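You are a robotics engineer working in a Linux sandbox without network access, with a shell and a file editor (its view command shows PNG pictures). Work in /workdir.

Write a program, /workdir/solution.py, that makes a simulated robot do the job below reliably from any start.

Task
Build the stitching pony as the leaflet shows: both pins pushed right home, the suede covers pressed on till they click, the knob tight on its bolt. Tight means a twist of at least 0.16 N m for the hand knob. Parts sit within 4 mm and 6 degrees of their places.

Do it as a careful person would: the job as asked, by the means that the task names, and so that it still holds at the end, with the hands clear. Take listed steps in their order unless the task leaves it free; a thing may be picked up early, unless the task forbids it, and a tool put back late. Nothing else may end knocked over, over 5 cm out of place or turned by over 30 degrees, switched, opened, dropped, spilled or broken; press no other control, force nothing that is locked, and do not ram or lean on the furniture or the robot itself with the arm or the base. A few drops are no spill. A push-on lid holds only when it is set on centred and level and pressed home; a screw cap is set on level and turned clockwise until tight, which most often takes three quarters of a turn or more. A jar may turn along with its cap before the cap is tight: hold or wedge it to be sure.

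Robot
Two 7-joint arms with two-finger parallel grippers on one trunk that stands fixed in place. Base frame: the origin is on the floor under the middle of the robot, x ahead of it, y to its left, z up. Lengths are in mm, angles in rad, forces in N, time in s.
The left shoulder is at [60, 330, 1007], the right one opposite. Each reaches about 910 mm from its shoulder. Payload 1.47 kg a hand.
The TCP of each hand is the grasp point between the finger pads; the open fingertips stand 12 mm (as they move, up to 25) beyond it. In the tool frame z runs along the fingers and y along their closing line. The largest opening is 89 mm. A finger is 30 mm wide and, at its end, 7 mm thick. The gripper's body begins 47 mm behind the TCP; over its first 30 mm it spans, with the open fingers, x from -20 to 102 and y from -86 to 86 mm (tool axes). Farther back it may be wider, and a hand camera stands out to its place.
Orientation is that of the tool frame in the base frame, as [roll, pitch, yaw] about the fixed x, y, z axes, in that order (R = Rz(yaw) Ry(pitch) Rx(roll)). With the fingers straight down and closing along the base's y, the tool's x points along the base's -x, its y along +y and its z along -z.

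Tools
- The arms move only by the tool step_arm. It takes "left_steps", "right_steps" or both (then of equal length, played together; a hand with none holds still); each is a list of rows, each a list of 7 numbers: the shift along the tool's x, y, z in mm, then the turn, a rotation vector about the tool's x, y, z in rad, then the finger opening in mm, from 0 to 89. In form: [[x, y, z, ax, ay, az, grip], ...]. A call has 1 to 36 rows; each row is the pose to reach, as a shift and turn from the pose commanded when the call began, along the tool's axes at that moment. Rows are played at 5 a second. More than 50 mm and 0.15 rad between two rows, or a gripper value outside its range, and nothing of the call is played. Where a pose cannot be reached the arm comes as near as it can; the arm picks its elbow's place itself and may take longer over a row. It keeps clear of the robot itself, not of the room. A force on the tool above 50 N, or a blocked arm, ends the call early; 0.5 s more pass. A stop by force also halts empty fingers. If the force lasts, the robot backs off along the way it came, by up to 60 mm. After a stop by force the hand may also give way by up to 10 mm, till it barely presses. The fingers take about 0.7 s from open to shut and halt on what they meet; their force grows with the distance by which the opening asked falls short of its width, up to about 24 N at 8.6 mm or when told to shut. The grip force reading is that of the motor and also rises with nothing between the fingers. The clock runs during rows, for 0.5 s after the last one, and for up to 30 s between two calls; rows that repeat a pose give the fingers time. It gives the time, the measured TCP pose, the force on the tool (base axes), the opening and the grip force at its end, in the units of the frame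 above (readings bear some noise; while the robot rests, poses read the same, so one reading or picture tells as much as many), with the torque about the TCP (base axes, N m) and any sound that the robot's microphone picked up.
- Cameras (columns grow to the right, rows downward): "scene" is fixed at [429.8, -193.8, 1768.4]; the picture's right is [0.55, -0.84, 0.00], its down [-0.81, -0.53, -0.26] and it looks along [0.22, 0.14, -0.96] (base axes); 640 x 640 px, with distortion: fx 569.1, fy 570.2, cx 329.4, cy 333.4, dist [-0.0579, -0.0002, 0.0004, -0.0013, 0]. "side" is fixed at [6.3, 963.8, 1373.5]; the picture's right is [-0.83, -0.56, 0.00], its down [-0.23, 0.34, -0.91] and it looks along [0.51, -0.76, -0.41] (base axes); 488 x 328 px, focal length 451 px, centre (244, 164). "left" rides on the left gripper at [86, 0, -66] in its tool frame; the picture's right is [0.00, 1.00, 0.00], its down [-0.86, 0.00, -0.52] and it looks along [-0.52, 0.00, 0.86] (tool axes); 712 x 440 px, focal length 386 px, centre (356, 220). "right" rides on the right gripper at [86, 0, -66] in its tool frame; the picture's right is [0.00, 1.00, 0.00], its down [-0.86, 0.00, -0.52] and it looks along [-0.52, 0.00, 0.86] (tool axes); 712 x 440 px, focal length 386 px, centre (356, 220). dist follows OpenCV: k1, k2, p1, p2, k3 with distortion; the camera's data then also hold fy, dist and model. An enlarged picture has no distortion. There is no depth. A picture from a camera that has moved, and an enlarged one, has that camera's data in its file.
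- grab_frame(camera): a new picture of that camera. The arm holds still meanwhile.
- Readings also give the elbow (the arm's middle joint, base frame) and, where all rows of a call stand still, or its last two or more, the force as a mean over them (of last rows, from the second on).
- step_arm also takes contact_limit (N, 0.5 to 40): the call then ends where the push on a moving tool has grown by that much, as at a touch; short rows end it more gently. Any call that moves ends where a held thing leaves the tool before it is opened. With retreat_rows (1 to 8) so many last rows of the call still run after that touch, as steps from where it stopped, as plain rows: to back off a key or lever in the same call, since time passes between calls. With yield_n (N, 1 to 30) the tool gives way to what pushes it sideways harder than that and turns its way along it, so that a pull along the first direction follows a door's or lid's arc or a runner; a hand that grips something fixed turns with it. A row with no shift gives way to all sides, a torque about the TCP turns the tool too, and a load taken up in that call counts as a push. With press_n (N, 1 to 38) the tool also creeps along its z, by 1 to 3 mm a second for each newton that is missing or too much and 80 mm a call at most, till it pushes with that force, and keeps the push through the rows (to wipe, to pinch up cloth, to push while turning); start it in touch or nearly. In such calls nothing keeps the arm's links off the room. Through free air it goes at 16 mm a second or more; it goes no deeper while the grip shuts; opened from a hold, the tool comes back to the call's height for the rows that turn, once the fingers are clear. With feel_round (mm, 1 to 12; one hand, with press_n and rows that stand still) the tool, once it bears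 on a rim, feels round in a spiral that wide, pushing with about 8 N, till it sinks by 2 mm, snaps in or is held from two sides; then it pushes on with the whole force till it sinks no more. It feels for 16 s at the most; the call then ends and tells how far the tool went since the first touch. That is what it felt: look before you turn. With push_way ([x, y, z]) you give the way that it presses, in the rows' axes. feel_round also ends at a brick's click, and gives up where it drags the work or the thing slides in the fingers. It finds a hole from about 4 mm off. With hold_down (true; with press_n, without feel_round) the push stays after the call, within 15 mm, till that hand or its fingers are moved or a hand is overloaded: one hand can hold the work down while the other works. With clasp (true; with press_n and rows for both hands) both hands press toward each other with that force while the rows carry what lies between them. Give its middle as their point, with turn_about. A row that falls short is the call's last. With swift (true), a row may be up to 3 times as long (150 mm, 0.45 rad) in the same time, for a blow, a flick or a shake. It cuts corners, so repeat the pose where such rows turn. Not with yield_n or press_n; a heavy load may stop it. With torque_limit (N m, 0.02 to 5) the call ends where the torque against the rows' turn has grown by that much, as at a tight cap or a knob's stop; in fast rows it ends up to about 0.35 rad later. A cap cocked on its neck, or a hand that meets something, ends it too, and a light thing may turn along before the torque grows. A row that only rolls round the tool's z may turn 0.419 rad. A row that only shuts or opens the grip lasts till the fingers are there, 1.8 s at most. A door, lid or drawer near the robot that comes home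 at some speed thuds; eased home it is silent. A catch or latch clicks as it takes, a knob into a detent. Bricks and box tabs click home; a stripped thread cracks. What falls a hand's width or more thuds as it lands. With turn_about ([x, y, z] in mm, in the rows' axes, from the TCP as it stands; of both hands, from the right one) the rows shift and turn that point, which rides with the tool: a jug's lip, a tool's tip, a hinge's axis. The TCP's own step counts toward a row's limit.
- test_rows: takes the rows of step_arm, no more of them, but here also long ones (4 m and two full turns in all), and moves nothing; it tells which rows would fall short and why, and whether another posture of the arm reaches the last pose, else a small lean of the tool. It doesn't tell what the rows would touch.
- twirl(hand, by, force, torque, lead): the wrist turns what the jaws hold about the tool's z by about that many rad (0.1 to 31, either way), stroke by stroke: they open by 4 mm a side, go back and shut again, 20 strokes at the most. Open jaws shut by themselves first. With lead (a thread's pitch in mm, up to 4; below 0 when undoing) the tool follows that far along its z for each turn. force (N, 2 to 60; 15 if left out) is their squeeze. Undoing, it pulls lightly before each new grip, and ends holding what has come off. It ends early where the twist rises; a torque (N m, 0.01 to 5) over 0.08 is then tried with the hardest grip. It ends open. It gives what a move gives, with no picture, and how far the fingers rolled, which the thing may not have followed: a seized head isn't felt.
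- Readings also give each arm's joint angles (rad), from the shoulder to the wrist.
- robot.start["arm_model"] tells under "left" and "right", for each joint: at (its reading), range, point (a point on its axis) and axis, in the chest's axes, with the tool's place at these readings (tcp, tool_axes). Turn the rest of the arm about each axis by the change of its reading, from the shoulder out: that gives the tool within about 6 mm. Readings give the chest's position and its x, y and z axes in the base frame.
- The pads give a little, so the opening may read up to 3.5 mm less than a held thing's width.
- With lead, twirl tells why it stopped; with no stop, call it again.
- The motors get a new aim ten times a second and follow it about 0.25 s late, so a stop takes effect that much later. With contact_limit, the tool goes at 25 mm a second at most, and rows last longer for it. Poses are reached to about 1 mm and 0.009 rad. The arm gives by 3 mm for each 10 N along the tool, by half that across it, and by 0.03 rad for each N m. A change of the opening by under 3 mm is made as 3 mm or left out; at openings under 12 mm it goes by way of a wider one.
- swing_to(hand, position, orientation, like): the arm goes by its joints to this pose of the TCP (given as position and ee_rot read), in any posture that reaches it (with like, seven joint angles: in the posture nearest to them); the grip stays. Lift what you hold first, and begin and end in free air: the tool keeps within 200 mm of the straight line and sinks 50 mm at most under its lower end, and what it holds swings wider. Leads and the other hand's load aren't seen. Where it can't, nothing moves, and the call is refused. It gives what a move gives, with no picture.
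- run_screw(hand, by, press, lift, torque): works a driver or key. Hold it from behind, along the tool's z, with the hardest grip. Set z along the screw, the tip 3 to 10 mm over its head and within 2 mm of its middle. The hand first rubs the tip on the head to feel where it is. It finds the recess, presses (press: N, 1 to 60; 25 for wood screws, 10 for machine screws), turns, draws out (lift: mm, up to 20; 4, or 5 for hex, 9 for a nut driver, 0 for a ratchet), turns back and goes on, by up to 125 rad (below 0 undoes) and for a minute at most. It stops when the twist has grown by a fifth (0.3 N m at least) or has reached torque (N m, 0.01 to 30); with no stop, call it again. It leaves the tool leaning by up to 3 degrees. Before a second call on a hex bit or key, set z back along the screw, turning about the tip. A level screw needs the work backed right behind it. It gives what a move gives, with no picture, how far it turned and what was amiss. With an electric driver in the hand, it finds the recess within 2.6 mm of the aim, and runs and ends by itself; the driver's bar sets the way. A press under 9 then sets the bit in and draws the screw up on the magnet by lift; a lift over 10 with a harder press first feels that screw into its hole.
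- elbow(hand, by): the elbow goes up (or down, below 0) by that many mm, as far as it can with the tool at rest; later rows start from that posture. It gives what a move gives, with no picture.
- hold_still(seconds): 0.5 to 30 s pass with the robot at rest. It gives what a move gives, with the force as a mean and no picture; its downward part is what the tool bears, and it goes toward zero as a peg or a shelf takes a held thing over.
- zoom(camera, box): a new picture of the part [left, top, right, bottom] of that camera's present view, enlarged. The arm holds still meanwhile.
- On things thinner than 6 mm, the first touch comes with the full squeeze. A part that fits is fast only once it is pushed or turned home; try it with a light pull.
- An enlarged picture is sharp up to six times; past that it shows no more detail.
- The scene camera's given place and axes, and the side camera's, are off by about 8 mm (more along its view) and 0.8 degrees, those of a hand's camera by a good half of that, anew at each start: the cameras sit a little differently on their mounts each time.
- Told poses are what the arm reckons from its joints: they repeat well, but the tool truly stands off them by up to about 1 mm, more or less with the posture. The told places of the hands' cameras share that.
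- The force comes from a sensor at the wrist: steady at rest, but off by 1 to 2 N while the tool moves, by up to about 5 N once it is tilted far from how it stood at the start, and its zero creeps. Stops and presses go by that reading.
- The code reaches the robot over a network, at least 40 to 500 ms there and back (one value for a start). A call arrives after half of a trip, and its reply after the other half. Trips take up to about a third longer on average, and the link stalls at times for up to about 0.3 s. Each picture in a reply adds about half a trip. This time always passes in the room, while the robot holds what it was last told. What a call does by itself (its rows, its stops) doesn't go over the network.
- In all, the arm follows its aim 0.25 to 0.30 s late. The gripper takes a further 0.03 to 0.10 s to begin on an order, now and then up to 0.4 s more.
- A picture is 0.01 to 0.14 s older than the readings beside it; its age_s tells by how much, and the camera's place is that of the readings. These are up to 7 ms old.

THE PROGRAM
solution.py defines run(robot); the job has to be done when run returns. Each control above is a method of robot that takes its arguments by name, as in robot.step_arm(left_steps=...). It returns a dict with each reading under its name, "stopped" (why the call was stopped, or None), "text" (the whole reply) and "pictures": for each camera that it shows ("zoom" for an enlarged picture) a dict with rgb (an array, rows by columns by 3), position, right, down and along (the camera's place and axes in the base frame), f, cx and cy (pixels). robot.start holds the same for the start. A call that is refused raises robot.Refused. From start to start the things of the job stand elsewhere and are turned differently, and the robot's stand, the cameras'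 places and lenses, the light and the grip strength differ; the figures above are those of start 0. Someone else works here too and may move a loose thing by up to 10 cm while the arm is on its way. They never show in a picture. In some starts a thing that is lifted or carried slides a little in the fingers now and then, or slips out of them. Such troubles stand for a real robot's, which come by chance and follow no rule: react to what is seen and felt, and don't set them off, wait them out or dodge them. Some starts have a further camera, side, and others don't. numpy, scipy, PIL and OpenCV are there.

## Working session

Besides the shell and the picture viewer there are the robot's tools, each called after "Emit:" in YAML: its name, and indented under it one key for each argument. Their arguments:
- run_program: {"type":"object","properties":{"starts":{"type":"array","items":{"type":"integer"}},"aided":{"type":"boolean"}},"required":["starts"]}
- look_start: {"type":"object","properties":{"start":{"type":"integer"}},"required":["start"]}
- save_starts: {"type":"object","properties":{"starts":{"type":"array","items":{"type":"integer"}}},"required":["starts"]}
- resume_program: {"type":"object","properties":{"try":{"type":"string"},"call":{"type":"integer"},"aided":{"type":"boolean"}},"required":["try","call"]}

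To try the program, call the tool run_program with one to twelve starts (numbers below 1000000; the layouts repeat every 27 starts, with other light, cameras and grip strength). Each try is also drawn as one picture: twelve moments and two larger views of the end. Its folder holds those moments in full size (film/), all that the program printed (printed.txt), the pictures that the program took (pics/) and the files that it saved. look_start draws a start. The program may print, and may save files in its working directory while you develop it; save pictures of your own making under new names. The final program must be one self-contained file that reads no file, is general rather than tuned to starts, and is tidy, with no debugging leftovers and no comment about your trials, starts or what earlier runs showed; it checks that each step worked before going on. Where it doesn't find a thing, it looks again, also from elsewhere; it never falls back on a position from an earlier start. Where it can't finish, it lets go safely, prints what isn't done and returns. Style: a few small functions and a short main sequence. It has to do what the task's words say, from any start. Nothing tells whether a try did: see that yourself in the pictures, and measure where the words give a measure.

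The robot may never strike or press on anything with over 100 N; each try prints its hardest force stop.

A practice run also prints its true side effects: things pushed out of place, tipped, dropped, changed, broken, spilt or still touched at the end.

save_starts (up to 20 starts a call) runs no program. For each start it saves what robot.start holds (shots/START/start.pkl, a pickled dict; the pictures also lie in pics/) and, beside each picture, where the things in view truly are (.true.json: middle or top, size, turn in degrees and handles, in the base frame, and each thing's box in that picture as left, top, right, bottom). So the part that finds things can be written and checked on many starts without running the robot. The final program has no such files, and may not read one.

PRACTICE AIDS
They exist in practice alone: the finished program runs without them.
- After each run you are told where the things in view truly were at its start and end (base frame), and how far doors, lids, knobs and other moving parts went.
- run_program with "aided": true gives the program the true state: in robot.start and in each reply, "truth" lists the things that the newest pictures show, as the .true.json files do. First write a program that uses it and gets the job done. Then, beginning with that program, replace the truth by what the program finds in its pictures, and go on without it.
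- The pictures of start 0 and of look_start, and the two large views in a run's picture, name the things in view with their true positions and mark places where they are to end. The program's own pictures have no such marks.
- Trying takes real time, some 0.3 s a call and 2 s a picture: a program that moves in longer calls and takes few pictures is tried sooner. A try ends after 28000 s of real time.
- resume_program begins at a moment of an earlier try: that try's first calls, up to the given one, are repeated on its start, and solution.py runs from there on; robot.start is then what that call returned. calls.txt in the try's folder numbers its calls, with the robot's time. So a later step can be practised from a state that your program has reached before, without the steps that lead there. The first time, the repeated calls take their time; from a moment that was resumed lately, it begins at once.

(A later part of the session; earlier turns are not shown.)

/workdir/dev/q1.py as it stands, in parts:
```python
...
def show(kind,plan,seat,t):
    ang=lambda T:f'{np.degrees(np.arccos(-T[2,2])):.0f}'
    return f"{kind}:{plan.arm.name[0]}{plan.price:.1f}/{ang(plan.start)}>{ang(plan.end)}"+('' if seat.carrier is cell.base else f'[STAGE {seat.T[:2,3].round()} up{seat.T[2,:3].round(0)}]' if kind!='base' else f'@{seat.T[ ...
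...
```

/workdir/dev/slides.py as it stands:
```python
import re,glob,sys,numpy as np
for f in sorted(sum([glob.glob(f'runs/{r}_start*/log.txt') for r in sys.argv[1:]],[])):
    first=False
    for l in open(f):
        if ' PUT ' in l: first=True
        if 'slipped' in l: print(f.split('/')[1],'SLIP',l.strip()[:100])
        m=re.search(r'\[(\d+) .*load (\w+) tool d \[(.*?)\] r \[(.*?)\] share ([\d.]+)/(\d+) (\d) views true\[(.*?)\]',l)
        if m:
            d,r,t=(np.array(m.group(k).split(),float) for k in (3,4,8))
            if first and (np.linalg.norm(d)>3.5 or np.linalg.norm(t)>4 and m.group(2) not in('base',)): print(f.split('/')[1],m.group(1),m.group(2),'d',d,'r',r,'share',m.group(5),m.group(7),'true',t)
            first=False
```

Emit:
run_program:
  starts: [29,57,86,116,144,172,200,228,256,34]
  aided: true

```text
start 29: the program ran to its end; ended at 1275 s after 770 calls; force stops 0; side effects: none; picture: runs/041_start29/film.png
truly, at the start (base frame, mm): pony base middle [613.0, -114.0, 769.0], turned -96.0 degrees; spacer block middle [721.0, -246.0, 768.0], turned 60.0 degrees; pony jaw middle [646.0, 235.0, 844.0], turned -98.0 degrees; red headed pin middle [535.0, 236.0, 765.0], turned 170.0 degrees; pony jaw middle [511.0, 152.0, 844.0], turned 119.0 degrees; red headed pin middle [490.0, -433.0, 765.0], turned 178.0 degrees; carriage bolt middle [460.0, 207.0, 765.0], turned 59.0 degrees; wide washer middle [570.0, -315.0, 763.0], turned -180.0 degrees; reel post middle [570.0, -470.0, 784.0], turned 90.0 degrees; waxed thread reel middle [670.0, -470.0, 772.0], turned 90.0 degrees; round wax cake middle [654.0, -387.0, 762.0], turned -31.0 degrees; suede jaw cover middle [739.0, 10.0, 747.0], turned 3.0 degrees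; suede jaw cover middle [541.0, 100.0, 761.0], turned -98.0 degrees; hand knob middle [554.0, -397.0, 762.0], turned 45.0 degrees; jaw board middle [553.0, 185.0, 758.0], turned -98.0 degrees; pony parts board middle [585.0, -390.0, 754.0], turned -90.0 degrees
truly, at the end (base frame, mm): pony base middle [516.0, -107.0, 769.0], turned -90.0 degrees; spacer block middle [516.0, -108.0, 786.0], turned -90.0 degrees; pony jaw middle [516.0, -124.0, 861.0], turned 90.0 degrees; red headed pin middle [528.0, -90.0, 782.0], turned 178.0 degrees; pony jaw middle [516.0, -92.0, 861.0], turned -90.0 degrees; red headed pin middle [504.0, -125.0, 782.0], turned -1.0 degrees; carriage bolt middle [516.0, -113.0, 864.0], turned -90.0 degrees; wide washer middle [516.0, -143.0, 863.0], turned -179.0 degrees; reel post middle [516.0, -7.0, 781.0], turned -50.0 degrees; waxed thread reel middle [517.0, -8.0, 781.0], turned 64.0 degrees; round wax cake middle [516.0, -208.0, 759.0], turned 84.0 degrees; suede jaw cover middle [516.0, -116.0, 949.0], turned 90.0 degrees; suede jaw cover middle [516.0, -101.0, 948.0], turned 90.0 degrees; hand knob middle [516.0, -159.0, 863.0], turned 177.0 degrees
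The pony is built.
cpu 146 MB 227

start 57: the program ran to its end; ended at 1599 s after 1064 calls; force stops 0; side effects: none; picture: runs/041_start57/film.png
truly, at the start (base frame, mm): pony base middle [708.0, -38.0, 769.0], turned -146.0 degrees; spacer block middle [817.0, -246.0, 777.0], turned -172.0 degrees; pony jaw middle [768.0, 283.0, 844.0], turned -90.0 degrees; red headed pin middle [658.0, 267.0, 765.0], turned 179.0 degrees; pony jaw middle [708.0, 199.0, 844.0], turned 145.0 degrees; red headed pin middle [571.0, -334.0, 765.0], turned 166.0 degrees; carriage bolt middle [589.0, 228.0, 765.0], turned 16.0 degrees; wide washer middle [675.0, -236.0, 763.0], turned 167.0 degrees; reel post middle [641.0, -387.0, 784.0], turned 77.0 degrees; waxed thread reel middle [697.0, -375.0, 772.0], turned -32.0 degrees; round wax cake middle [756.0, -331.0, 762.0], turned 77.0 degrees; suede jaw cover middle [858.0, 204.0, 747.0], turned -147.0 degrees; suede jaw cover middle [684.0, 135.0, 761.0], turned -90.0 degrees; hand knob middle [659.0, -309.0, 762.0], turned 77.0 degrees; jaw board middle [684.0, 220.0, 758.0], turned -90.0 degrees
truly, at the end (base frame, mm): pony base middle [719.0, -60.0, 769.0], turned -92.0 degrees; spacer block middle [719.0, -61.0, 786.0], turned -92.0 degrees; pony jaw middle [720.0, -45.0, 861.0], turned -92.0 degrees; red headed pin middle [731.0, -43.0, 782.0], turned 115.0 degrees; pony jaw middle [719.0, -77.0, 861.0], turned 88.0 degrees; red headed pin middle [707.0, -77.0, 782.0], turned -1.0 degrees; carriage bolt middle [719.0, -65.0, 864.0], turned -92.0 degrees; wide washer middle [718.0, -95.0, 863.0], turned 179.0 degrees; reel post middle [723.0, 39.0, 781.0], turned 13.0 degrees; waxed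 thread reel middle [723.0, 39.0, 781.0], turned -119.0 degrees; round wax cake middle [716.0, -161.0, 759.0], turned 115.0 degrees; suede jaw cover middle [719.0, -69.0, 949.0], turned -92.0 degrees; suede jaw cover middle [719.0, -53.0, 949.0], turned -92.0 degrees; hand knob middle [717.0, -112.0, 863.0], turned -4.0 degrees
Starting this step afresh: the bolt doesn't go in
Starting this step afresh: the bolt isn't home
The pony is built.
cpu 205 MB 232

start 86: the program ran to its end; ended at 1382 s after 972 calls; force stops 0; side effects: none; picture: runs/041_start86/film.png
truly, at the start (base frame, mm): pony base middle [703.0, -98.0, 769.0], turned -180.0 degrees; spacer block middle [744.0, -236.0, 755.0], turned 121.0 degrees; pony jaw middle [724.0, 294.0, 777.0], turned -79.0 degrees; red headed pin middle [597.0, 227.0, 765.0], turned -171.0 degrees; pony jaw middle [719.0, 174.0, 844.0], turned -79.0 degrees; red headed pin middle [548.0, -425.0, 765.0], turned 174.0 degrees; carriage bolt middle [535.0, 176.0, 765.0], turned 23.0 degrees; wide washer middle [637.0, -313.0, 763.0], turned 176.0 degrees; reel post middle [625.0, -468.0, 784.0], turned 86.0 degrees; waxed thread reel middle [725.0, -475.0, 772.0], turned 86.0 degrees; round wax cake middle [672.0, -442.0, 762.0], turned 95.0 degrees; suede jaw cover middle [788.0, 69.0, 752.0], turned -13.0 degrees; suede jaw cover middle [646.0, 101.0, 761.0], turned -79.0 degrees; hand knob middle [660.0, -367.0, 762.0], turned 58.0 degrees; pony parts board middle [646.0, -389.0, 754.0], turned -94.0 degrees; jaw board middle [630.0, 185.0, 758.0], turned -79.0 degrees
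truly, at the end (base frame, mm): pony base middle [554.0, -105.0, 769.0], turned -89.0 degrees; spacer block middle [554.0, -105.0, 786.0], turned -89.0 degrees; pony jaw middle [554.0, -89.0, 861.0], turned -89.0 degrees; red headed pin middle [566.0, -86.0, 782.0], turned 116.0 degrees; pony jaw middle [555.0, -121.0, 861.0], turned 91.0 degrees; red headed pin middle [543.0, -122.0, 782.0], turned 170.0 degrees; carriage bolt middle [554.0, -109.0, 864.0], turned -179.0 degrees; wide washer middle [555.0, -139.0, 863.0], turned -179.0 degrees; reel post middle [553.0, -4.0, 781.0], turned 79.0 degrees; waxed thread reel middle [553.0, -4.0, 781.0], turned 86.0 degrees; round wax cake middle [555.0, -204.0, 759.0], turned -90.0 degrees; suede jaw cover middle [555.0, -113.0, 949.0], turned -89.0 degrees; suede jaw cover middle [554.0, -97.0, 949.0], turned 91.0 degrees; hand knob middle [555.0, -156.0, 863.0], turned -5.0 degrees
Starting this step afresh: the pin doesn't go in
The pony is built.
cpu 179 MB 224

start 116: the program ran to its end; ended at 1218 s after 775 calls; force stops 0; side effects: none; picture: runs/041_start116/film.png
truly, at the start (base frame, mm): pony base middle [610.0, -43.0, 769.0], turned -11.0 degrees; spacer block middle [698.0, -224.0, 777.0], turned -17.0 degrees; pony jaw middle [664.0, 327.0, 844.0], turned -83.0 degrees; red headed pin middle [557.0, 298.0, 765.0], turned -175.0 degrees; pony jaw middle [604.0, 304.0, 758.0], turned 99.0 degrees; red headed pin middle [491.0, -382.0, 765.0], turned 178.0 degrees; carriage bolt middle [492.0, 251.0, 765.0], turned 59.0 degrees; wide washer middle [571.0, -264.0, 763.0], turned -180.0 degrees; reel post middle [571.0, -419.0, 784.0], turned 90.0 degrees; waxed thread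 reel middle [671.0, -419.0, 772.0], turned 90.0 degrees; round wax cake middle [671.0, -339.0, 762.0], turned 90.0 degrees; suede jaw cover middle [745.0, 151.0, 752.0], turned -11.0 degrees; suede jaw cover middle [599.0, 169.0, 761.0], turned -83.0 degrees; hand knob middle [592.0, -368.0, 762.0], turned -137.0 degrees; pony parts board middle [586.0, -339.0, 754.0], turned -90.0 degrees; jaw board middle [588.0, 254.0, 758.0], turned -83.0 degrees
truly, at the end (base frame, mm): pony base middle [504.0, -44.0, 769.0], turned -92.0 degrees; spacer block middle [503.0, -43.0, 786.0], turned -92.0 degrees; pony jaw middle [504.0, -27.0, 861.0], turned -92.0 degrees; red headed pin middle [515.0, -27.0, 782.0], turned 178.0 degrees; pony jaw middle [503.0, -60.0, 861.0], turned 88.0 degrees; red headed pin middle [490.0, -60.0, 782.0], turned -2.0 degrees; carriage bolt middle [503.0, -48.0, 864.0], turned -92.0 degrees; wide washer middle [502.0, -78.0, 863.0], turned 178.0 degrees; reel post middle [507.0, 56.0, 781.0], turned -44.0 degrees; waxed thread reel middle [506.0, 56.0, 781.0], turned 115.0 degrees; round wax cake middle [500.0, -143.0, 759.0], turned -165.0 degrees; suede jaw cover middle [503.0, -52.0, 949.0], turned -92.0 degrees; suede jaw cover middle [504.0, -35.0, 949.0], turned -92.0 degrees; hand knob middle [502.0, -94.0, 863.0], turned 176.0 degrees
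The pony is built.
cpu 146 MB 224

start 144: the program ran to its end; ended at 1060 s after 681 calls; force stops 0; side effects: none; picture: runs/041_start144/film.png
truly, at the start (base frame, mm): pony base middle [633.0, -145.0, 769.0], turned -3.0 degrees; spacer block middle [723.0, -280.0, 777.0], turned 147.0 degrees; pony jaw middle [650.0, 232.0, 844.0], turned -97.0 degrees; red headed pin middle [539.0, 228.0, 765.0], turned 171.0 degrees; pony jaw middle [639.0, 194.0, 843.0], turned 81.0 degrees; red headed pin middle [506.0, -422.0, 765.0], turned 177.0 degrees; carriage bolt middle [464.0, 198.0, 765.0], turned 38.0 degrees; wide washer middle [588.0, -305.0, 763.0], turned 179.0 degrees; reel post middle [585.0, -460.0, 784.0], turned 89.0 degrees; waxed thread reel middle [635.0, -465.0, 772.0], turned -62.0 degrees; round wax cake middle [667.0, -397.0, 762.0], turned -58.0 degrees; suede jaw cover middle [751.0, 68.0, 747.0], turned -53.0 degrees; suede jaw cover middle [518.0, 64.0, 756.0], turned -103.0 degrees; hand knob middle [594.0, -354.0, 762.0], turned -130.0 degrees; jaw board middle [558.0, 177.0, 758.0], turned -97.0 degrees
truly, at the end (base frame, mm): pony base middle [517.0, -113.0, 769.0], turned -90.0 degrees; spacer block middle [517.0, -114.0, 786.0], turned 90.0 degrees; pony jaw middle [517.0, -98.0, 861.0], turned -90.0 degrees; red headed pin middle [528.0, -96.0, 782.0], turned 179.0 degrees; pony jaw middle [517.0, -130.0, 861.0], turned 90.0 degrees; red headed pin middle [504.0, -131.0, 782.0], turned 0.0 degrees; carriage bolt middle [517.0, -119.0, 864.0], turned -90.0 degrees; wide washer middle [517.0, -149.0, 863.0], turned -178.0 degrees; reel post middle [517.0, -14.0, 781.0], turned -61.0 degrees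; waxed thread reel middle [517.0, -14.0, 781.0], turned 176.0 degrees; round wax cake middle [518.0, -214.0, 759.0], turned 48.0 degrees; suede jaw cover middle [517.0, -107.0, 948.0], turned 90.0 degrees; suede jaw cover middle [517.0, -122.0, 949.0], turned -90.0 degrees; hand knob middle [518.0, -165.0, 863.0], turned 179.0 degrees
The pony is built.
cpu 133 MB 228

start 172: the program ran to its end; ended at 1299 s after 827 calls; force stops 0; side effects: none; picture: runs/041_start172/film.png
truly, at the start (base frame, mm): pony base middle [706.0, -23.0, 769.0], turned -157.0 degrees; spacer block middle [842.0, -200.0, 768.0], turned -92.0 degrees; pony jaw middle [595.0, 168.0, 757.0], turned 54.0 degrees; red headed pin middle [647.0, 349.0, 765.0], turned 176.0 degrees; pony jaw middle [753.0, 270.0, 844.0], turned -93.0 degrees; red headed pin middle [590.0, -333.0, 765.0], turned 178.0 degrees; carriage bolt middle [575.0, 314.0, 765.0], turned -15.0 degrees; wide washer middle [670.0, -215.0, 763.0], turned -180.0 degrees; reel post middle [670.0, -370.0, 784.0], turned 90.0 degrees; waxed thread reel middle [715.0, -359.0, 772.0], turned 19.0 degrees; round wax cake middle [637.0, -332.0, 762.0], turned 2.0 degrees; suede jaw cover middle [791.0, 167.0, 754.0], turned -92.0 degrees; suede jaw cover middle [599.0, 250.0, 756.0], turned -39.0 degrees; hand knob middle [712.0, -294.0, 762.0], turned 60.0 degrees
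truly, at the end (base frame, mm): pony base middle [628.0, -16.0, 769.0], turned -100.0 degrees; spacer block middle [628.0, -16.0, 786.0], turned -100.0 degrees; pony jaw middle [625.0, -32.0, 861.0], turned 80.0 degrees; red headed pin middle [643.0, 0.0, 782.0], turned 169.0 degrees; pony jaw middle [631.0, 0.0, 861.0], turned -100.0 degrees; red headed pin middle [613.0, -30.0, 782.0], turned -10.0 degrees; carriage bolt middle [628.0, -21.0, 864.0], turned -99.0 degrees; wide washer middle [623.0, -50.0, 863.0], turned 171.0 degrees; reel post middle [646.0, 82.0, 781.0], turned 80.0 degrees; waxed thread reel middle [647.0, 81.0, 781.0], turned -54.0 degrees; round wax cake middle [611.0, -115.0, 759.0], turned 96.0 degrees; suede jaw cover middle [630.0, -8.0, 949.0], turned 80.0 degrees; suede jaw cover middle [627.0, -25.0, 949.0], turned 80.0 degrees; hand knob middle [620.0, -67.0, 863.0], turned 168.0 degrees
The pony is built.
cpu 154 MB 231

start 200: the program ran to its end; ended at 1239 s after 856 calls; force stops 0; side effects: none; picture: runs/041_start200/film.png
truly, at the start (base frame, mm): pony base middle [670.0, -127.0, 769.0], turned -38.0 degrees; spacer block middle [763.0, -308.0, 768.0], turned -98.0 degrees; pony jaw middle [721.0, 307.0, 753.0], turned -18.0 degrees; red headed pin middle [567.0, 317.0, 753.0], turned -65.0 degrees; pony jaw middle [631.0, 196.0, 844.0], turned -18.0 degrees; red headed pin middle [490.0, -433.0, 765.0], turned 178.0 degrees; carriage bolt middle [509.0, 211.0, 765.0], turned -22.0 degrees; wide washer middle [570.0, -315.0, 763.0], turned -180.0 degrees; reel post middle [570.0, -470.0, 784.0], turned 90.0 degrees; waxed thread reel middle [656.0, -378.0, 772.0], turned 180.0 degrees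; round wax cake middle [611.0, -450.0, 762.0], turned -70.0 degrees; suede jaw cover middle [744.0, 91.0, 753.0], turned -3.0 degrees; suede jaw cover middle [608.0, 72.0, 755.0], turned -93.0 degrees; hand knob middle [582.0, -356.0, 762.0], turned -175.0 degrees; jaw board middle [604.0, 198.0, 758.0], turned -93.0 degrees; pony parts board middle [585.0, -390.0, 754.0], turned -90.0 degrees
truly, at the end (base frame, mm): pony base middle [510.0, -97.0, 769.0], turned -91.0 degrees; spacer block middle [509.0, -98.0, 786.0], turned -91.0 degrees; pony jaw middle [510.0, -81.0, 861.0], turned -92.0 degrees; red headed pin middle [522.0, -80.0, 782.0], turned -1.0 degrees; pony jaw middle [509.0, -114.0, 861.0], turned 89.0 degrees; red headed pin middle [497.0, -114.0, 782.0], turned -1.0 degrees; carriage bolt middle [509.0, -102.0, 864.0], turned -91.0 degrees; wide washer middle [508.0, -132.0, 863.0], turned 179.0 degrees; reel post middle [511.0, 2.0, 781.0], turned 103.0 degrees; waxed thread reel middle [510.0, 2.0, 781.0], turned 145.0 degrees; round wax cake middle [508.0, -198.0, 759.0], turned -23.0 degrees; suede jaw cover middle [510.0, -106.0, 949.0], turned -91.0 degrees; suede jaw cover middle [509.0, -89.0, 949.0], turned 88.0 degrees; hand knob middle [508.0, -149.0, 863.0], turned -2.0 degrees
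Starting this step afresh: the cover doesn't go in
The pony is built.
cpu 161 MB 228

start 228: the program ran to its end; ended at 1416 s after 823 calls; force stops 0; side effects: none; picture: runs/041_start228/film.png
truly, at the start (base frame, mm): pony base middle [663.0, -117.0, 769.0], turned 7.0 degrees; spacer block middle [736.0, -221.0, 768.0], turned -153.0 degrees; pony jaw middle [634.0, 166.0, 769.0], turned 177.0 degrees; red headed pin middle [611.0, 189.0, 765.0], turned 0.0 degrees; pony jaw middle [720.0, 113.0, 844.0], turned -90.0 degrees; red headed pin middle [531.0, -458.0, 765.0], turned 177.0 degrees; carriage bolt middle [540.0, 149.0, 765.0], turned 135.0 degrees; wide washer middle [613.0, -341.0, 763.0], turned 180.0 degrees; reel post middle [611.0, -496.0, 784.0], turned 89.0 degrees; waxed thread reel middle [711.0, -498.0, 772.0], turned 89.0 degrees; round wax cake middle [702.0, -423.0, 762.0], turned -23.0 degrees; suede jaw cover middle [799.0, 86.0, 747.0], turned 108.0 degrees; suede jaw cover middle [673.0, 47.0, 756.0], turned 164.0 degrees; hand knob middle [592.0, -446.0, 762.0], turned 75.0 degrees; pony parts board middle [627.0, -416.0, 754.0], turned -91.0 degrees; jaw board middle [635.0, 140.0, 758.0], turned -90.0 degrees
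truly, at the end (base frame, mm): pony base middle [551.0, -143.0, 769.0], turned -93.0 degrees; spacer block middle [551.0, -143.0, 786.0], turned -93.0 degrees; pony jaw middle [551.0, -159.0, 861.0], turned 87.0 degrees; red headed pin middle [564.0, -126.0, 782.0], turned 98.0 degrees; pony jaw middle [552.0, -127.0, 861.0], turned -93.0 degrees; red headed pin middle [538.0, -159.0, 782.0], turned -3.0 degrees; carriage bolt middle [551.0, -148.0, 864.0], turned 177.0 degrees; wide washer middle [549.0, -178.0, 863.0], turned 176.0 degrees; reel post middle [556.0, -43.0, 781.0], turned -47.0 degrees; waxed thread reel middle [556.0, -42.0, 781.0], turned 57.0 degrees; round wax cake middle [547.0, -242.0, 759.0], turned 87.0 degrees; suede jaw cover middle [552.0, -136.0, 948.0], turned 87.0 degrees; suede jaw cover middle [551.0, -152.0, 949.0], turned 87.0 degrees; hand knob middle [549.0, -195.0, 863.0], turned 174.0 degrees
The pony is built.
cpu 154 MB 229

start 256: the program ran to its end; ended at 1266 s after 818 calls; force stops 0; side effects: none; picture: runs/041_start256/film.png
truly, at the start (base frame, mm): pony base middle [605.0, 61.0, 769.0], turned 177.0 degrees; spacer block middle [716.0, -78.0, 768.0], turned 56.0 degrees; pony jaw middle [701.0, 312.0, 753.0], turned 0.0 degrees; red headed pin middle [560.0, 338.0, 765.0], turned 178.0 degrees; pony jaw middle [565.0, 254.0, 844.0], turned -62.0 degrees; red headed pin middle [471.0, -332.0, 765.0], turned 176.0 degrees; carriage bolt middle [490.0, 299.0, 765.0], turned -112.0 degrees; wide washer middle [555.0, -217.0, 763.0], turned 178.0 degrees; reel post middle [549.0, -372.0, 784.0], turned 88.0 degrees; waxed thread reel middle [594.0, -374.0, 772.0], turned 124.0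 degrees; round wax cake middle [654.0, -260.0, 762.0], turned 12.0 degrees; suede jaw cover middle [728.0, 205.0, 754.0], turned 0.0 degrees; suede jaw cover middle [527.0, 185.0, 756.0], turned 33.0 degrees; hand knob middle [588.0, -301.0, 762.0], turned 106.0 degrees; jaw board middle [585.0, 290.0, 758.0], turned -90.0 degrees; pony parts board middle [567.0, -292.0, 754.0], turned -92.0 degrees
truly, at the end (base frame, mm): pony base middle [508.0, -3.0, 769.0], turned -92.0 degrees; spacer block middle [508.0, -3.0, 786.0], turned 88.0 degrees; pony jaw middle [508.0, 13.0, 861.0], turned -92.0 degrees; red headed pin middle [521.0, 14.0, 782.0], turned 179.0 degrees; pony jaw middle [507.0, -19.0, 861.0], turned 88.0 degrees; red headed pin middle [495.0, -20.0, 782.0], turned -2.0 degrees; carriage bolt middle [507.0, -8.0, 864.0], turned -92.0 degrees; wide washer middle [506.0, -38.0, 863.0], turned 179.0 degrees; reel post middle [511.0, 97.0, 781.0], turned 59.0 degrees; waxed thread reel middle [511.0, 96.0, 781.0], turned 15.0 degrees; round wax cake middle [505.0, -103.0, 759.0], turned 110.0 degrees; suede jaw cover middle [508.0, -12.0, 949.0], turned 87.0 degrees; suede jaw cover middle [508.0, 5.0, 949.0], turned 88.0 degrees; hand knob middle [505.0, -54.0, 863.0], turned 179.0 degrees
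Starting this step afresh: the spacer slipped out of the right hand
Starting this step afresh: no hand can get at the wax
Starting this step afresh: the post slipped out of the right hand
The pony is built.
cpu 154 MB 228

start 34: the program ran to its end; ended at 1806 s after 1234 calls; force stops 0; side effects: none; picture: runs/041_start34/film.png
truly, at the start (base frame, mm): pony base middle [656.0, -114.0, 769.0], turned -166.0 degrees; spacer block middle [695.0, 25.0, 768.0], turned 54.0 degrees; pony jaw middle [435.0, 210.0, 755.0], turned -23.0 degrees; red headed pin middle [561.0, 322.0, 766.0], turned 92.0 degrees; pony jaw middle [608.0, 301.0, 844.0], turned -19.0 degrees; red headed pin middle [493.0, -383.0, 765.0], turned 179.0 degrees; carriage bolt middle [474.0, 167.0, 755.0], turned -155.0 degrees; wide washer middle [571.0, -264.0, 763.0], turned -179.0 degrees; reel post middle [574.0, -419.0, 784.0], turned 91.0 degrees; waxed thread reel middle [674.0, -417.0, 772.0], turned 91.0 degrees; round wax cake middle [672.0, -337.0, 762.0], turned 91.0 degrees; suede jaw cover middle [699.0, 100.0, 753.0], turned -90.0 degrees; suede jaw cover middle [515.0, 156.0, 762.0], turned 175.0 degrees; hand knob middle [599.0, -345.0, 762.0], turned 143.0 degrees; jaw board middle [585.0, 240.0, 758.0], turned -90.0 degrees; pony parts board middle [587.0, -338.0, 754.0], turned -89.0 degrees
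truly, at the end (base frame, mm): pony base middle [507.0, -59.0, 769.0], turned -91.0 degrees; spacer block middle [507.0, -59.0, 786.0], turned 89.0 degrees; pony jaw middle [507.0, -75.0, 861.0], turned 89.0 degrees; red headed pin middle [520.0, -41.0, 782.0], turned 180.0 degrees; pony jaw middle [507.0, -43.0, 861.0], turned -91.0 degrees; red headed pin middle [496.0, -76.0, 782.0], turned -1.0 degrees; carriage bolt middle [644.0, 20.0, 748.0], turned -52.0 degrees; wide washer middle [570.0, -264.0, 763.0], turned -179.0 degrees; reel post middle [573.0, -419.0, 784.0], turned 91.0 degrees; waxed thread reel middle [673.0, -417.0, 772.0], turned 91.0 degrees; round wax cake middle [672.0, -337.0, 762.0], turned 91.0 degrees; suede jaw cover middle [507.0, -68.0, 949.0], turned 89.0 degrees; suede jaw cover middle [661.0, 59.0, 754.0], turned -105.0 degrees; hand knob middle [599.0, -345.0, 762.0], turned 143.0 degrees
Starting this step afresh: the cover is nowhere to be seen
Starting this step afresh: the cover is nowhere to be seen
Starting this step afresh: no hand can get at the bolt
Starting this step afresh: no hand can get at the bolt
Starting this step afresh: the jaw isn't where it was
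Starting this step afresh: the cover doesn't go in
Starting this step afresh: the cover doesn't go in
Starting this step afresh: the cover doesn't go in
Stopped, as it failed too often. Not done: cover, bolt, washer, knob, wax, post, reel
cpu 223 MB 227
```

```bash
cd /workdir; cp -r src dev/old/src_041; grep -lE "leant|hardest press" runs/041*/log.txt runs/041*/printed.txt; for r in 29 57 86 116 144 172 200 228 256 34; do echo "== $r: $(grep -E "INSTALL|push [0-9]" runs/041_start$r/log.txt | awk '{ if ($4=="INSTALL") printf " %s:", $5; else printf "|" }')"; done; python3 dev/slides.py 041; cat > dev/show.sh <<'E'
#!/bin/bash
# show.sh RUN KIND NTH : log of the nth INSTALL of that kind
awk -v k="$2" -v n="$3" '$4=="INSTALL"{c[$5]++; on=($5==k && c[$5]==n)} on' /workdir/runs/$1/log.txt | grep -v CONTACT | sed 's/ c[0-9]*\]/]/; s/ views//; s/  */ /g' | cut -c1-150
E
bash dev/show.sh 041_start57 bolt 1 | grep -v "recheck base"
```

```text
== 29: | spacer:| jaw:||| jaw:||| pin:| pin:|||| cover:| cover:||| bolt:| washer:||| knob:||| wax:||| post:| reel:|
== 57: | spacer:| jaw:||| jaw:| pin:| pin:| cover:| cover:| cover:| bolt:||||||||||||| bolt:|| bolt:||||||||| washer:| knob:| wax:||| post:| reel:|
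== 86: | spacer:| jaw:||| jaw:| pin:|||||||||||||| pin:| pin:| cover:| cover:| cover:| bolt:| washer:|||||| knob:| wax:||| post:||| reel:|
== 116: | spacer:| jaw:||| jaw:||| pin:| pin:| cover:| cover:| cover:|| bolt:|| washer:| knob:| wax:| post:| reel:|
== 144: | spacer:| jaw:||| jaw:| pin:| pin:| cover:| cover:| bolt:| washer:| knob:| wax:| post:| reel:|
== 172: | spacer:| jaw:||| jaw:||||||||||| pin:| pin:| cover:| cover:| cover:| bolt:| washer:||| knob:| wax:||| post:| reel:|
== 200: | spacer:| jaw:| jaw:||| pin:||| pin:| cover:|||||| cover:|| cover:||| bolt:| washer:|||||||||| knob:| wax:| post:| reel:|
== 228: | spacer:| jaw:| jaw:| pin:| pin:| cover:| cover:| cover:|| bolt:||||||| washer:| knob:| wax:| post:| reel:|
== 256: | spacer: spacer:|| jaw:| jaw:| jaw:| pin:| pin:| cover:| cover:| bolt:| washer:| knob:| wax: wax:| post: post:| reel:|
== 34: | spacer:| jaw:||| jaw:| pin:|| pin:||||| cover:| cover:| cover:| cover: cover: cover: cover: cover:| cover:| cover:| cover:| cover: cover:||||||| cover:||||||| cover:|||||||
041_start200 218 pin d [-0.6  1.1 -3.5] r [-0.2 -0.5 -1. ] share 0.77 3 true [-1.5 -0.4  3.1]
041_start256 SLIP [94 152s c31] PRINT Starting this step afresh: the spacer slipped out of the right hand
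041_start256 SLIP [740 1129s c138] PRINT Starting this step afresh: the post slipped out of the right hand
041_start57 413 bolt d [-1.9 -0.1  0.4] r [-0.  -3.1  0.1] share 0.67 3 true [-4.1 -0.2 -0.4]
041_start86 184 jaw d [-0.9 -0.4  3.6] r [ 0.  0. -0.] share 0.82 3 true [ 0.   0.8 -1.8]
[390 581s] INSTALL bolt
[390 581s] LOCATE bolt
[398 593s] find bolt [585.7 229.1 763.2] up [0.99, 0.15, -0.05] 0.65 2 true[-3.3 1.1 -1.8]
[398 593s] grip bolt left price 6.5 w 22 z [0.07, -0.46, -0.89] -> [0.22, -0.51, -0.83] local [ 11.7 3.1 -26.4]
[402 603s] recheck bolt d[-0.4 0.1 -0.2] r[-0. 0. -0.1] share 0.73/111 1 true[-3.6 1.2 -2. ]
[405 608s] width 22.1 F [0.3 0.6 4.1]
[406 610s] PUT bolt
[413 616s] recheck jaw d[-0.1 -0.2 -0.1] r[ 0.2 -0.1 -0.2] share 0.93/188 3 true[-0.5 -0.9 0.3]
[413 616s] load bolt tool d [-1.9 -0.1 0.4] r [-0. -3.1 0.1] share 0.67/408 3 true[-4.1 -0.2 -0.4]
[413 616s] STEADY base
[413 616s] grip base right price 4.9 w 75.5 z [0.01, 0.7, -0.71] -> [0.01, 0.7, -0.71] local [35.4 0. 51.4]
[420 628s] width 76.0 F [-1.9 0.1 1.3]
[423 628s] recheck jaw d[ 0.1 -0. -0. ] r[ 0. 0. -0.2] share 0.91/87 3 true[-0.7 -0.6 0.3]
[423 628s] load bolt tool d [0.1 0. 0.2] r [-0. 0.1 -0. ] share 0.65/231 3 true[-4.1 -0.4 -0.6]
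[426 635s] push 6 short 77.7 side [ 0. -0. -0.2] F [-0.7 2.6 0. ] w 22.1
[430 636s] recheck jaw d[-0.2 -1.4 -0.2] r[ 0.9 -0. -0.3] share 0.90/112 3 true[-0.8 1. -0.1]
[430 636s] load bolt tool d [ 0.1 0.1 -0.6] r [-0. -0.4 -0.1] share 0.61/209 3 true[-3.9 -0.5 -0.5]
[433 641s] push 6 short 78.9 side [ 0.7 -0. 0.3] F [-0.2 2.5 0. ] w 22.1
[437 642s] recheck jaw d[-0.2 -1.3 -0.2] r[ 0.8 -0. -0.3] share 0.92/106 3 true[-0.4 0.9 0.1]
[437 642s] load bolt tool d [ 0.2 -0. -0.4] r [ 0. -0.3 0. ] share 0.59/209 3 true[-3.4 -0. -0.4]
[440 647s] push 6 short 78.9 side [-0.4 0. 0.5] F [-0.7 1.9 0.1] w 22.1
[444 648s] recheck jaw d[ 0.2 -0.8 -0.1] r[ 0.5 0.2 -0.2] share 0.91/90 3 true[0.2 0.5 0.1]
[444 648s] load bolt tool d [ 0.2 -0.1 -0.2] r [ 0.1 -0.1 0.1] share 0.66/210 3 true[-3.5 -0.2 -0.4]
[447 654s] push 6 short 78.6 side [-0.1 0. 0.3] F [-0.3 2.5 -0.4] w 22.1
[451 655s] recheck jaw d[-0.2 -1.3 -0.2] r[ 0.8 -0. -0.3] share 0.92/106 3 true[-0.4 0.6 -0. ]
[451 655s] load bolt tool d [ 0. -0.1 -0.5] r [ 0. -0.5 0.1] share 0.66/222 3 true[-3.5 0.3 0.2]
[454 660s] push 6 short 79.1 side [ 0.7 -0. 0.1] F [-0.1 1.7 -0.1] w 21.6
[458 661s] recheck jaw d[-0.2 -1.4 -0.2] r[ 0.9 -0.1 -0.2] share 0.91/100 3 true[-0.9 1. -0.1]
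[458 661s] load bolt tool d [ 0.1 -0. 0.3] r [0. 0.3 0. ] share 0.66/222 3 true[-3.3 1.2 -0.1]
[461 666s] push 6 short 78.3 side [ 0.7 -0. 0.3] F [-1.2 1.9 -0.5] w 21.6
[465 667s] recheck jaw d[-0.2 -1.4 -0.2] r[ 0.8 -0. -0.2] share 0.92/100 3 true[-1.1 0. -0. ]
[465 667s] load bolt tool d [-0.2 -0. -0.3] r [ 0. -0.5 0. ] share 0.65/222 3 true[-3.4 0. 0.7]
[468 673s] push 6 short 78.7 side [ 0.5 -0. -0.4] F [-0.7 1.7 -0.1] w 21.6
[472 674s] recheck jaw d[-0.1 -1.4 -0.1] r[ 0.8 0.1 -0.2] share 0.91/106 3 true[-0.1 0.7 0. ]
[472 674s] load bolt tool d [ 0.1 -0.1 -0.1] r [ 0. -0. 0.1] share 0.64/214 3 true[-4.1 0.2 0.8]
[475 680s] push 6 short 79.5 side [ 1.6 -0. 0.6] F [-1.3 2.8 -0.2] w 21.6
[479 680s] recheck jaw d[-0.2 -1.3 -0.2] r[ 0.8 -0. -0.2] share 0.92/105 3 true[-0.8 1.3 0. ]
[479 680s] load bolt tool d [ 0.1 -0. -0.2] r [ 0. -0.1 0. ] share 0.65/221 3 true[-3.5 1.1 1. ]
[482 686s] push 6 short 79.7 side [ 1.4 -0. 0.7] F [-0.6 2.1 -0.1] w 21.6
[486 687s] recheck jaw d[-0.2 -1.3 -0.2] r[ 0.8 0. -0.3] share 0.91/104 3 true[-0.7 0.8 -0. ]
[486 687s] load bolt tool d [ 0. 0.1 -0.2] r [-0. -0.2 -0.1] share 0.65/223 3 true[-3.8 1.7 0.6]
[489 692s] push 6 short 79.0 side [ 1. -0. 0.4] F [-1. 2.1 -0.1] w 21.6
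[493 693s] recheck jaw d[-0.2 -1.3 -0.2] r[ 0.8 -0. -0.3] share 0.92/104 3 true[-0.3 1.3 0.1]
[493 693s] load bolt tool d [ 0.1 -0. 0.1] r [0. 0.1 0. ] share 0.64/223 3 true[-3.8 1.1 0.7]
[496 699s] push 6 short 78.7 side [ 0.7 -0. -0.2] F [-1. 2.7 0.2] w 21.6
[500 700s] recheck jaw d[-0.2 -1.4 -0.2] r[ 0.8 -0. -0.2] share 0.92/104 3 true[-0.1 0.9 0.2]
[500 700s] load bolt tool d [-0.1 -0.1 -0.1] r [ 0. -0.1 0.1] share 0.62/223 3 true[-3.7 1. 1. ]
[503 705s] push 6 short 79.6 side [ 0.7 -0. 1. ] F [-0.2 2.1 -0.5] w 21.6
[507 706s] recheck jaw d[-0.2 -1.4 -0.1] r[ 0.8 -0. -0.2] share 0.91/101 3 true[-0.7 1.1 0. ]
[507 706s] load bolt tool d [0.3 0.1 0.4] r [-0. 0.6 -0. ] share 0.67/225 3 true[-3.4 0.9 0.3]
[510 712s] push 6 short 79.5 side [ 0.8 -0. 0.6] F [-0.8 2.4 0. ] w 21.6
[512 714s] PRINT Starting this step afresh: the bolt doesn't go in
[512 714s] CLEAR_HANDS
[517 723s] SET_DOWN
[523 738s] LOCATE base
[528 744s] find base [716.8 -54.7 849.6] up [-0.0, -0.0, 1.0] 0.86 2 true[-0.2 0.3 80.6]
```

```bash
cd /workdir && cat dev/zoomev.py; python3 dev/zoomev.py 041_start57 70 589,228,765 398 402
```

```text
exec(open('/workdir/dev/rec.py').read())
import sys
# zoomev.py RUN radius x,y,z(local point) n1 n2 ... : crops of 'load'/'recheck' events (after refit)
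R=Run(sys.argv[1]); rad_=float(sys.argv[2]); pt=np.array(eval(sys.argv[3]),float); rows=[]
for n in map(int,sys.argv[4:]):
    r=[r for r in R.recs if r['what'] in ('load','recheck','find') and r['n']==n][-1]
    cell,views,t=R.event(r)
    if r['what']=='load': arm=getattr(cell,r['arm']); see_load(arm,views,types.SimpleNamespace(short=lambda t:0))
    if r['what']=='recheck':
        try: recheck(cell,t,views,r['weight'],*r['poses'])
        except Trouble as e: print(e)
    c=apply(t.T,pt); near=[t]+[x for x in cell.known(t) if x.kind not in ('wall','leaflet') and gap(c,[x],60,False)<40]
    ims=[]
    for v in views: ims+=[crop(v,[],c,rad_,330),crop(v,near,c,rad_,330)]
    rows.append(np.pad(np.hstack(ims),((0,0),(0,1980-330*len(ims)),(0,0))))
cv2.imwrite('/tmp/m.jpg',np.vstack(rows)[...,::-1])
```

View /tmp/m.jpg

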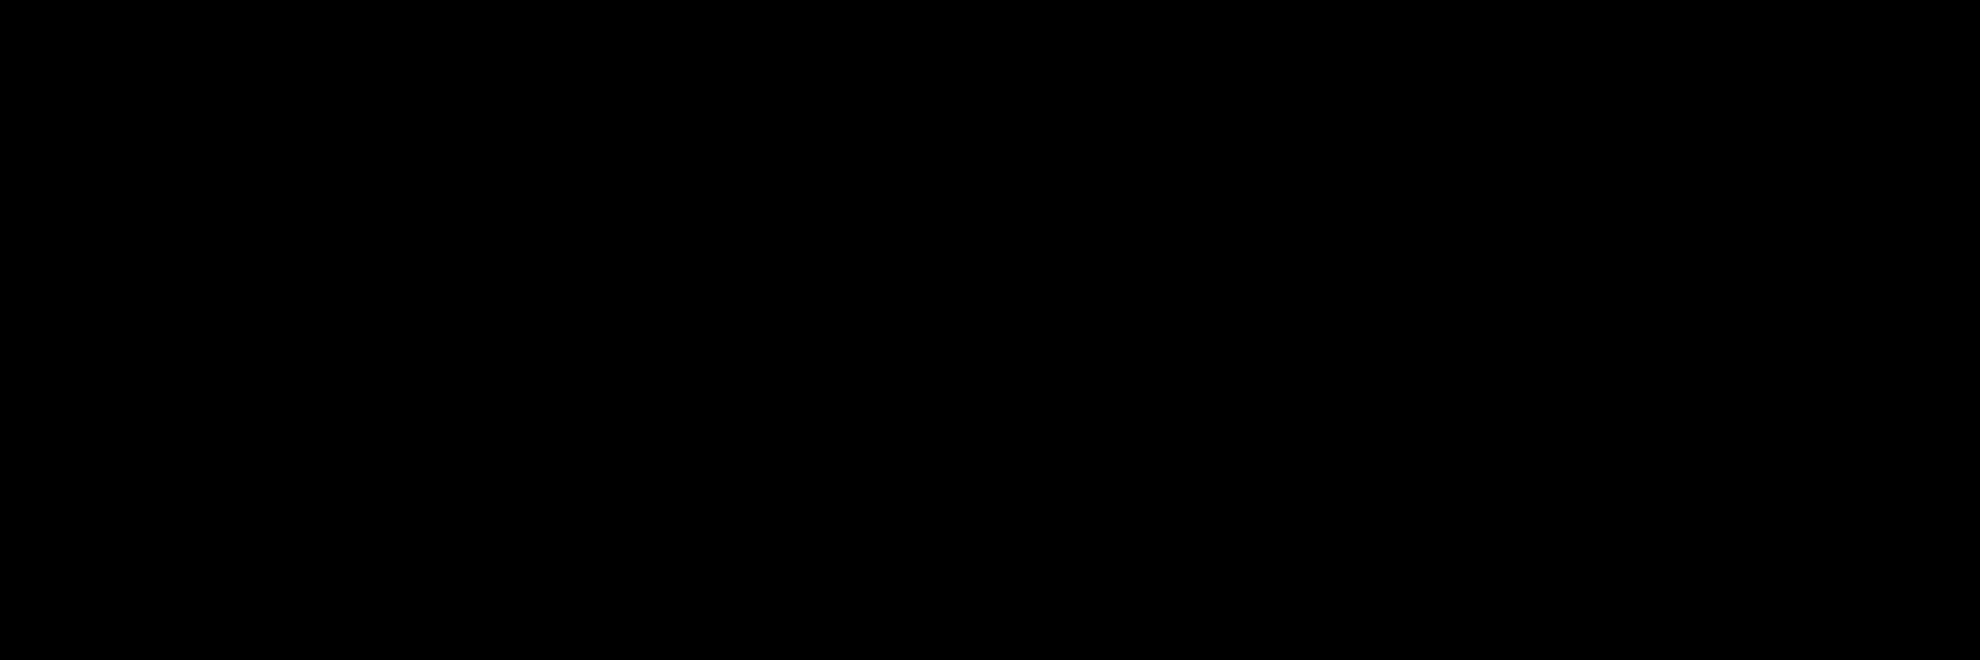

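View /workdir/runs/041_start57/d0423_load_bolt.jpg

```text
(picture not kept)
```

```bash
cd /workdir && python3 dev/zoomev.py 041_start57 70 0,0,38 398 402; cp /tmp/m.jpg /tmp/m1.jpg; python3 dev/zoomev.py 040_start4 70 0,0,38 465 468; python3 -c "
import cv2,numpy as np
cv2.imwrite('/tmp/m.jpg',np.vstack([cv2.imread('/tmp/m1.jpg'),cv2.imread('/tmp/m.jpg')])[:,:1320])"; grep -h "find bolt" runs/04[01]*/log.txt | grep " 2 views" | cut -c1-130
```

```text
[411 652s c126]   find bolt [570.1 300.2 764.1] up [1.0, -0.01, -0.0] 0.77 2 views true[ 0.1 -0.8 -0.9]
[467 721s c135]   find bolt [541.6 299.9 765.2] up [0.27, 0.96, -0.0] 0.82 2 views true[1.6 0.9 0.2]
[394 684s c130]   find bolt [545.  207.9 766.3] up [1.0, -0.01, 0.01] 0.87 2 views true[-0.   0.9  1.3]
[457 752s c142]   find bolt [497.2 302.9 764.3] up [1.0, 0.01, -0.0] 0.83 2 views true[ 0.2  0.9 -0.7]
[403 679s c121]   find bolt [521.  342.1 765.6] up [1.0, 0.01, 0.01] 0.86 2 views true[-1.   1.1  0.6]
[376 620s c111]   find bolt [566.9 257.5 764.6] up [1.0, 0.0, -0.01] 0.85 2 views true[-0.1  1.5 -0.4]
[446 687s c134]   find bolt [539.5 150.1 767. ] up [1.0, -0.01, 0.0] 0.83 2 views true[0.5 1.1 2. ]
[626 1007s c155]   find bolt [475.5 335.7 765.5] up [1.0, -0.0, -0.0] 0.86 2 views true[ 0.5 -0.3  0.5]
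[465 758s c138]   find bolt [446.1 327.7 760.2] up [0.97, 0.09, -0.22] 0.73 2 views true[-0.9  0.7 -4.8]
[502 789s c133]   find bolt [540.3 150.1 764.8] up [1.0, 0.02, -0.0] 0.89 2 views true[ 0.3  1.1 -0.2]
[413 649s c86]   find bolt [492.7 251.  764.7] up [1.0, 0.0, -0.0] 0.85 2 views true[ 0.7 -0.  -0.3]
[359 551s c81]   find bolt [463.2 198.5 764.9] up [1.0, -0.01, 0.0] 0.85 2 views true[-0.8  0.5 -0.1]
[440 688s c91]   find bolt [575.  314.8 764.9] up [1.0, 0.0, 0.0] 0.84 2 views true[ 0.   0.8 -0.1]
[480 689s c99]   find bolt [508.3 211.4 768.5] up [1.0, -0.0, 0.0] 0.75 2 views true[-0.7  0.4  3.5]
[396 664s c82]   find bolt [539.5 149.5 765.7] up [0.98, 0.2, -0.0] 0.86 2 views true[-0.5  0.5  0.7]
[444 677s c89]   find bolt [490.  299.5 766.3] up [1.0, 0.0, 0.01] 0.86 2 views true[0.  0.5 1.3]
[406 673s c88]   find bolt [459.8 205.7 764.1] up [1.0, -0.01, -0.01] 0.83 2 views true[-0.2 -1.3 -0.9]
[377 572s c83]   find bolt [474.5 166.7 755.9] up [0.99, 0.1, -0.12] 0.90 2 views true[0.5 0.7 0.9]
[431 650s c97]   find bolt [489.5 249.3 766.2] up [1.0, 0.06, -0.0] 0.90 2 views true[-0.5  0.3  1.2]
[664 972s c129]   find bolt [659.4 -50.6 745.2] up [0.84, -0.54, -0.06] 0.72 2 views true[-0.6  0.4 -2.8]
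[686 1009s c135]   find bolt [660.8 -50.8 745.8] up [0.92, -0.38, -0.12] 0.77 2 views true[ 0.8  0.2 -2.2]
[712 1052s c141]   find bolt [660.1 -51.  748.6] up [0.47, -0.88, -0.07] 0.75 2 views true[0.1 0.  0.6]
[773 1136s c154]   find bolt [486.5 249.9 767.3] up [-0.74, -0.67, -0.06] 0.68 2 views true[-3.5 -0.1  1.3]
[845 1244s c165]   find bolt [659.5 -48.6 745.3] up [0.06, -1.0, -0.08] 0.77 2 views true[-0.5  0.4 -2.7]
[908 1334s c178]   find bolt [489.2 249.7 766.8] up [0.0, -1.0, -0.01] 0.87 2 views true[-0.8  0.7  1.8]
[398 593s c86]   find bolt [585.7 229.1 763.2] up [0.99, 0.15, -0.05] 0.65 2 views true[-3.3  1.1 -1.8]
[537 759s c111]   find bolt [711.2  57.9 762.1] up [0.11, -0.99, -0.01] 0.77 2 views true[-0.8 -0.1  0.1]
[559 793s c109]   find bolt [534.  175.2 765.5] up [1.0, -0.05, 0.01] 0.82 2 views true[0.  0.2 0.5]
```

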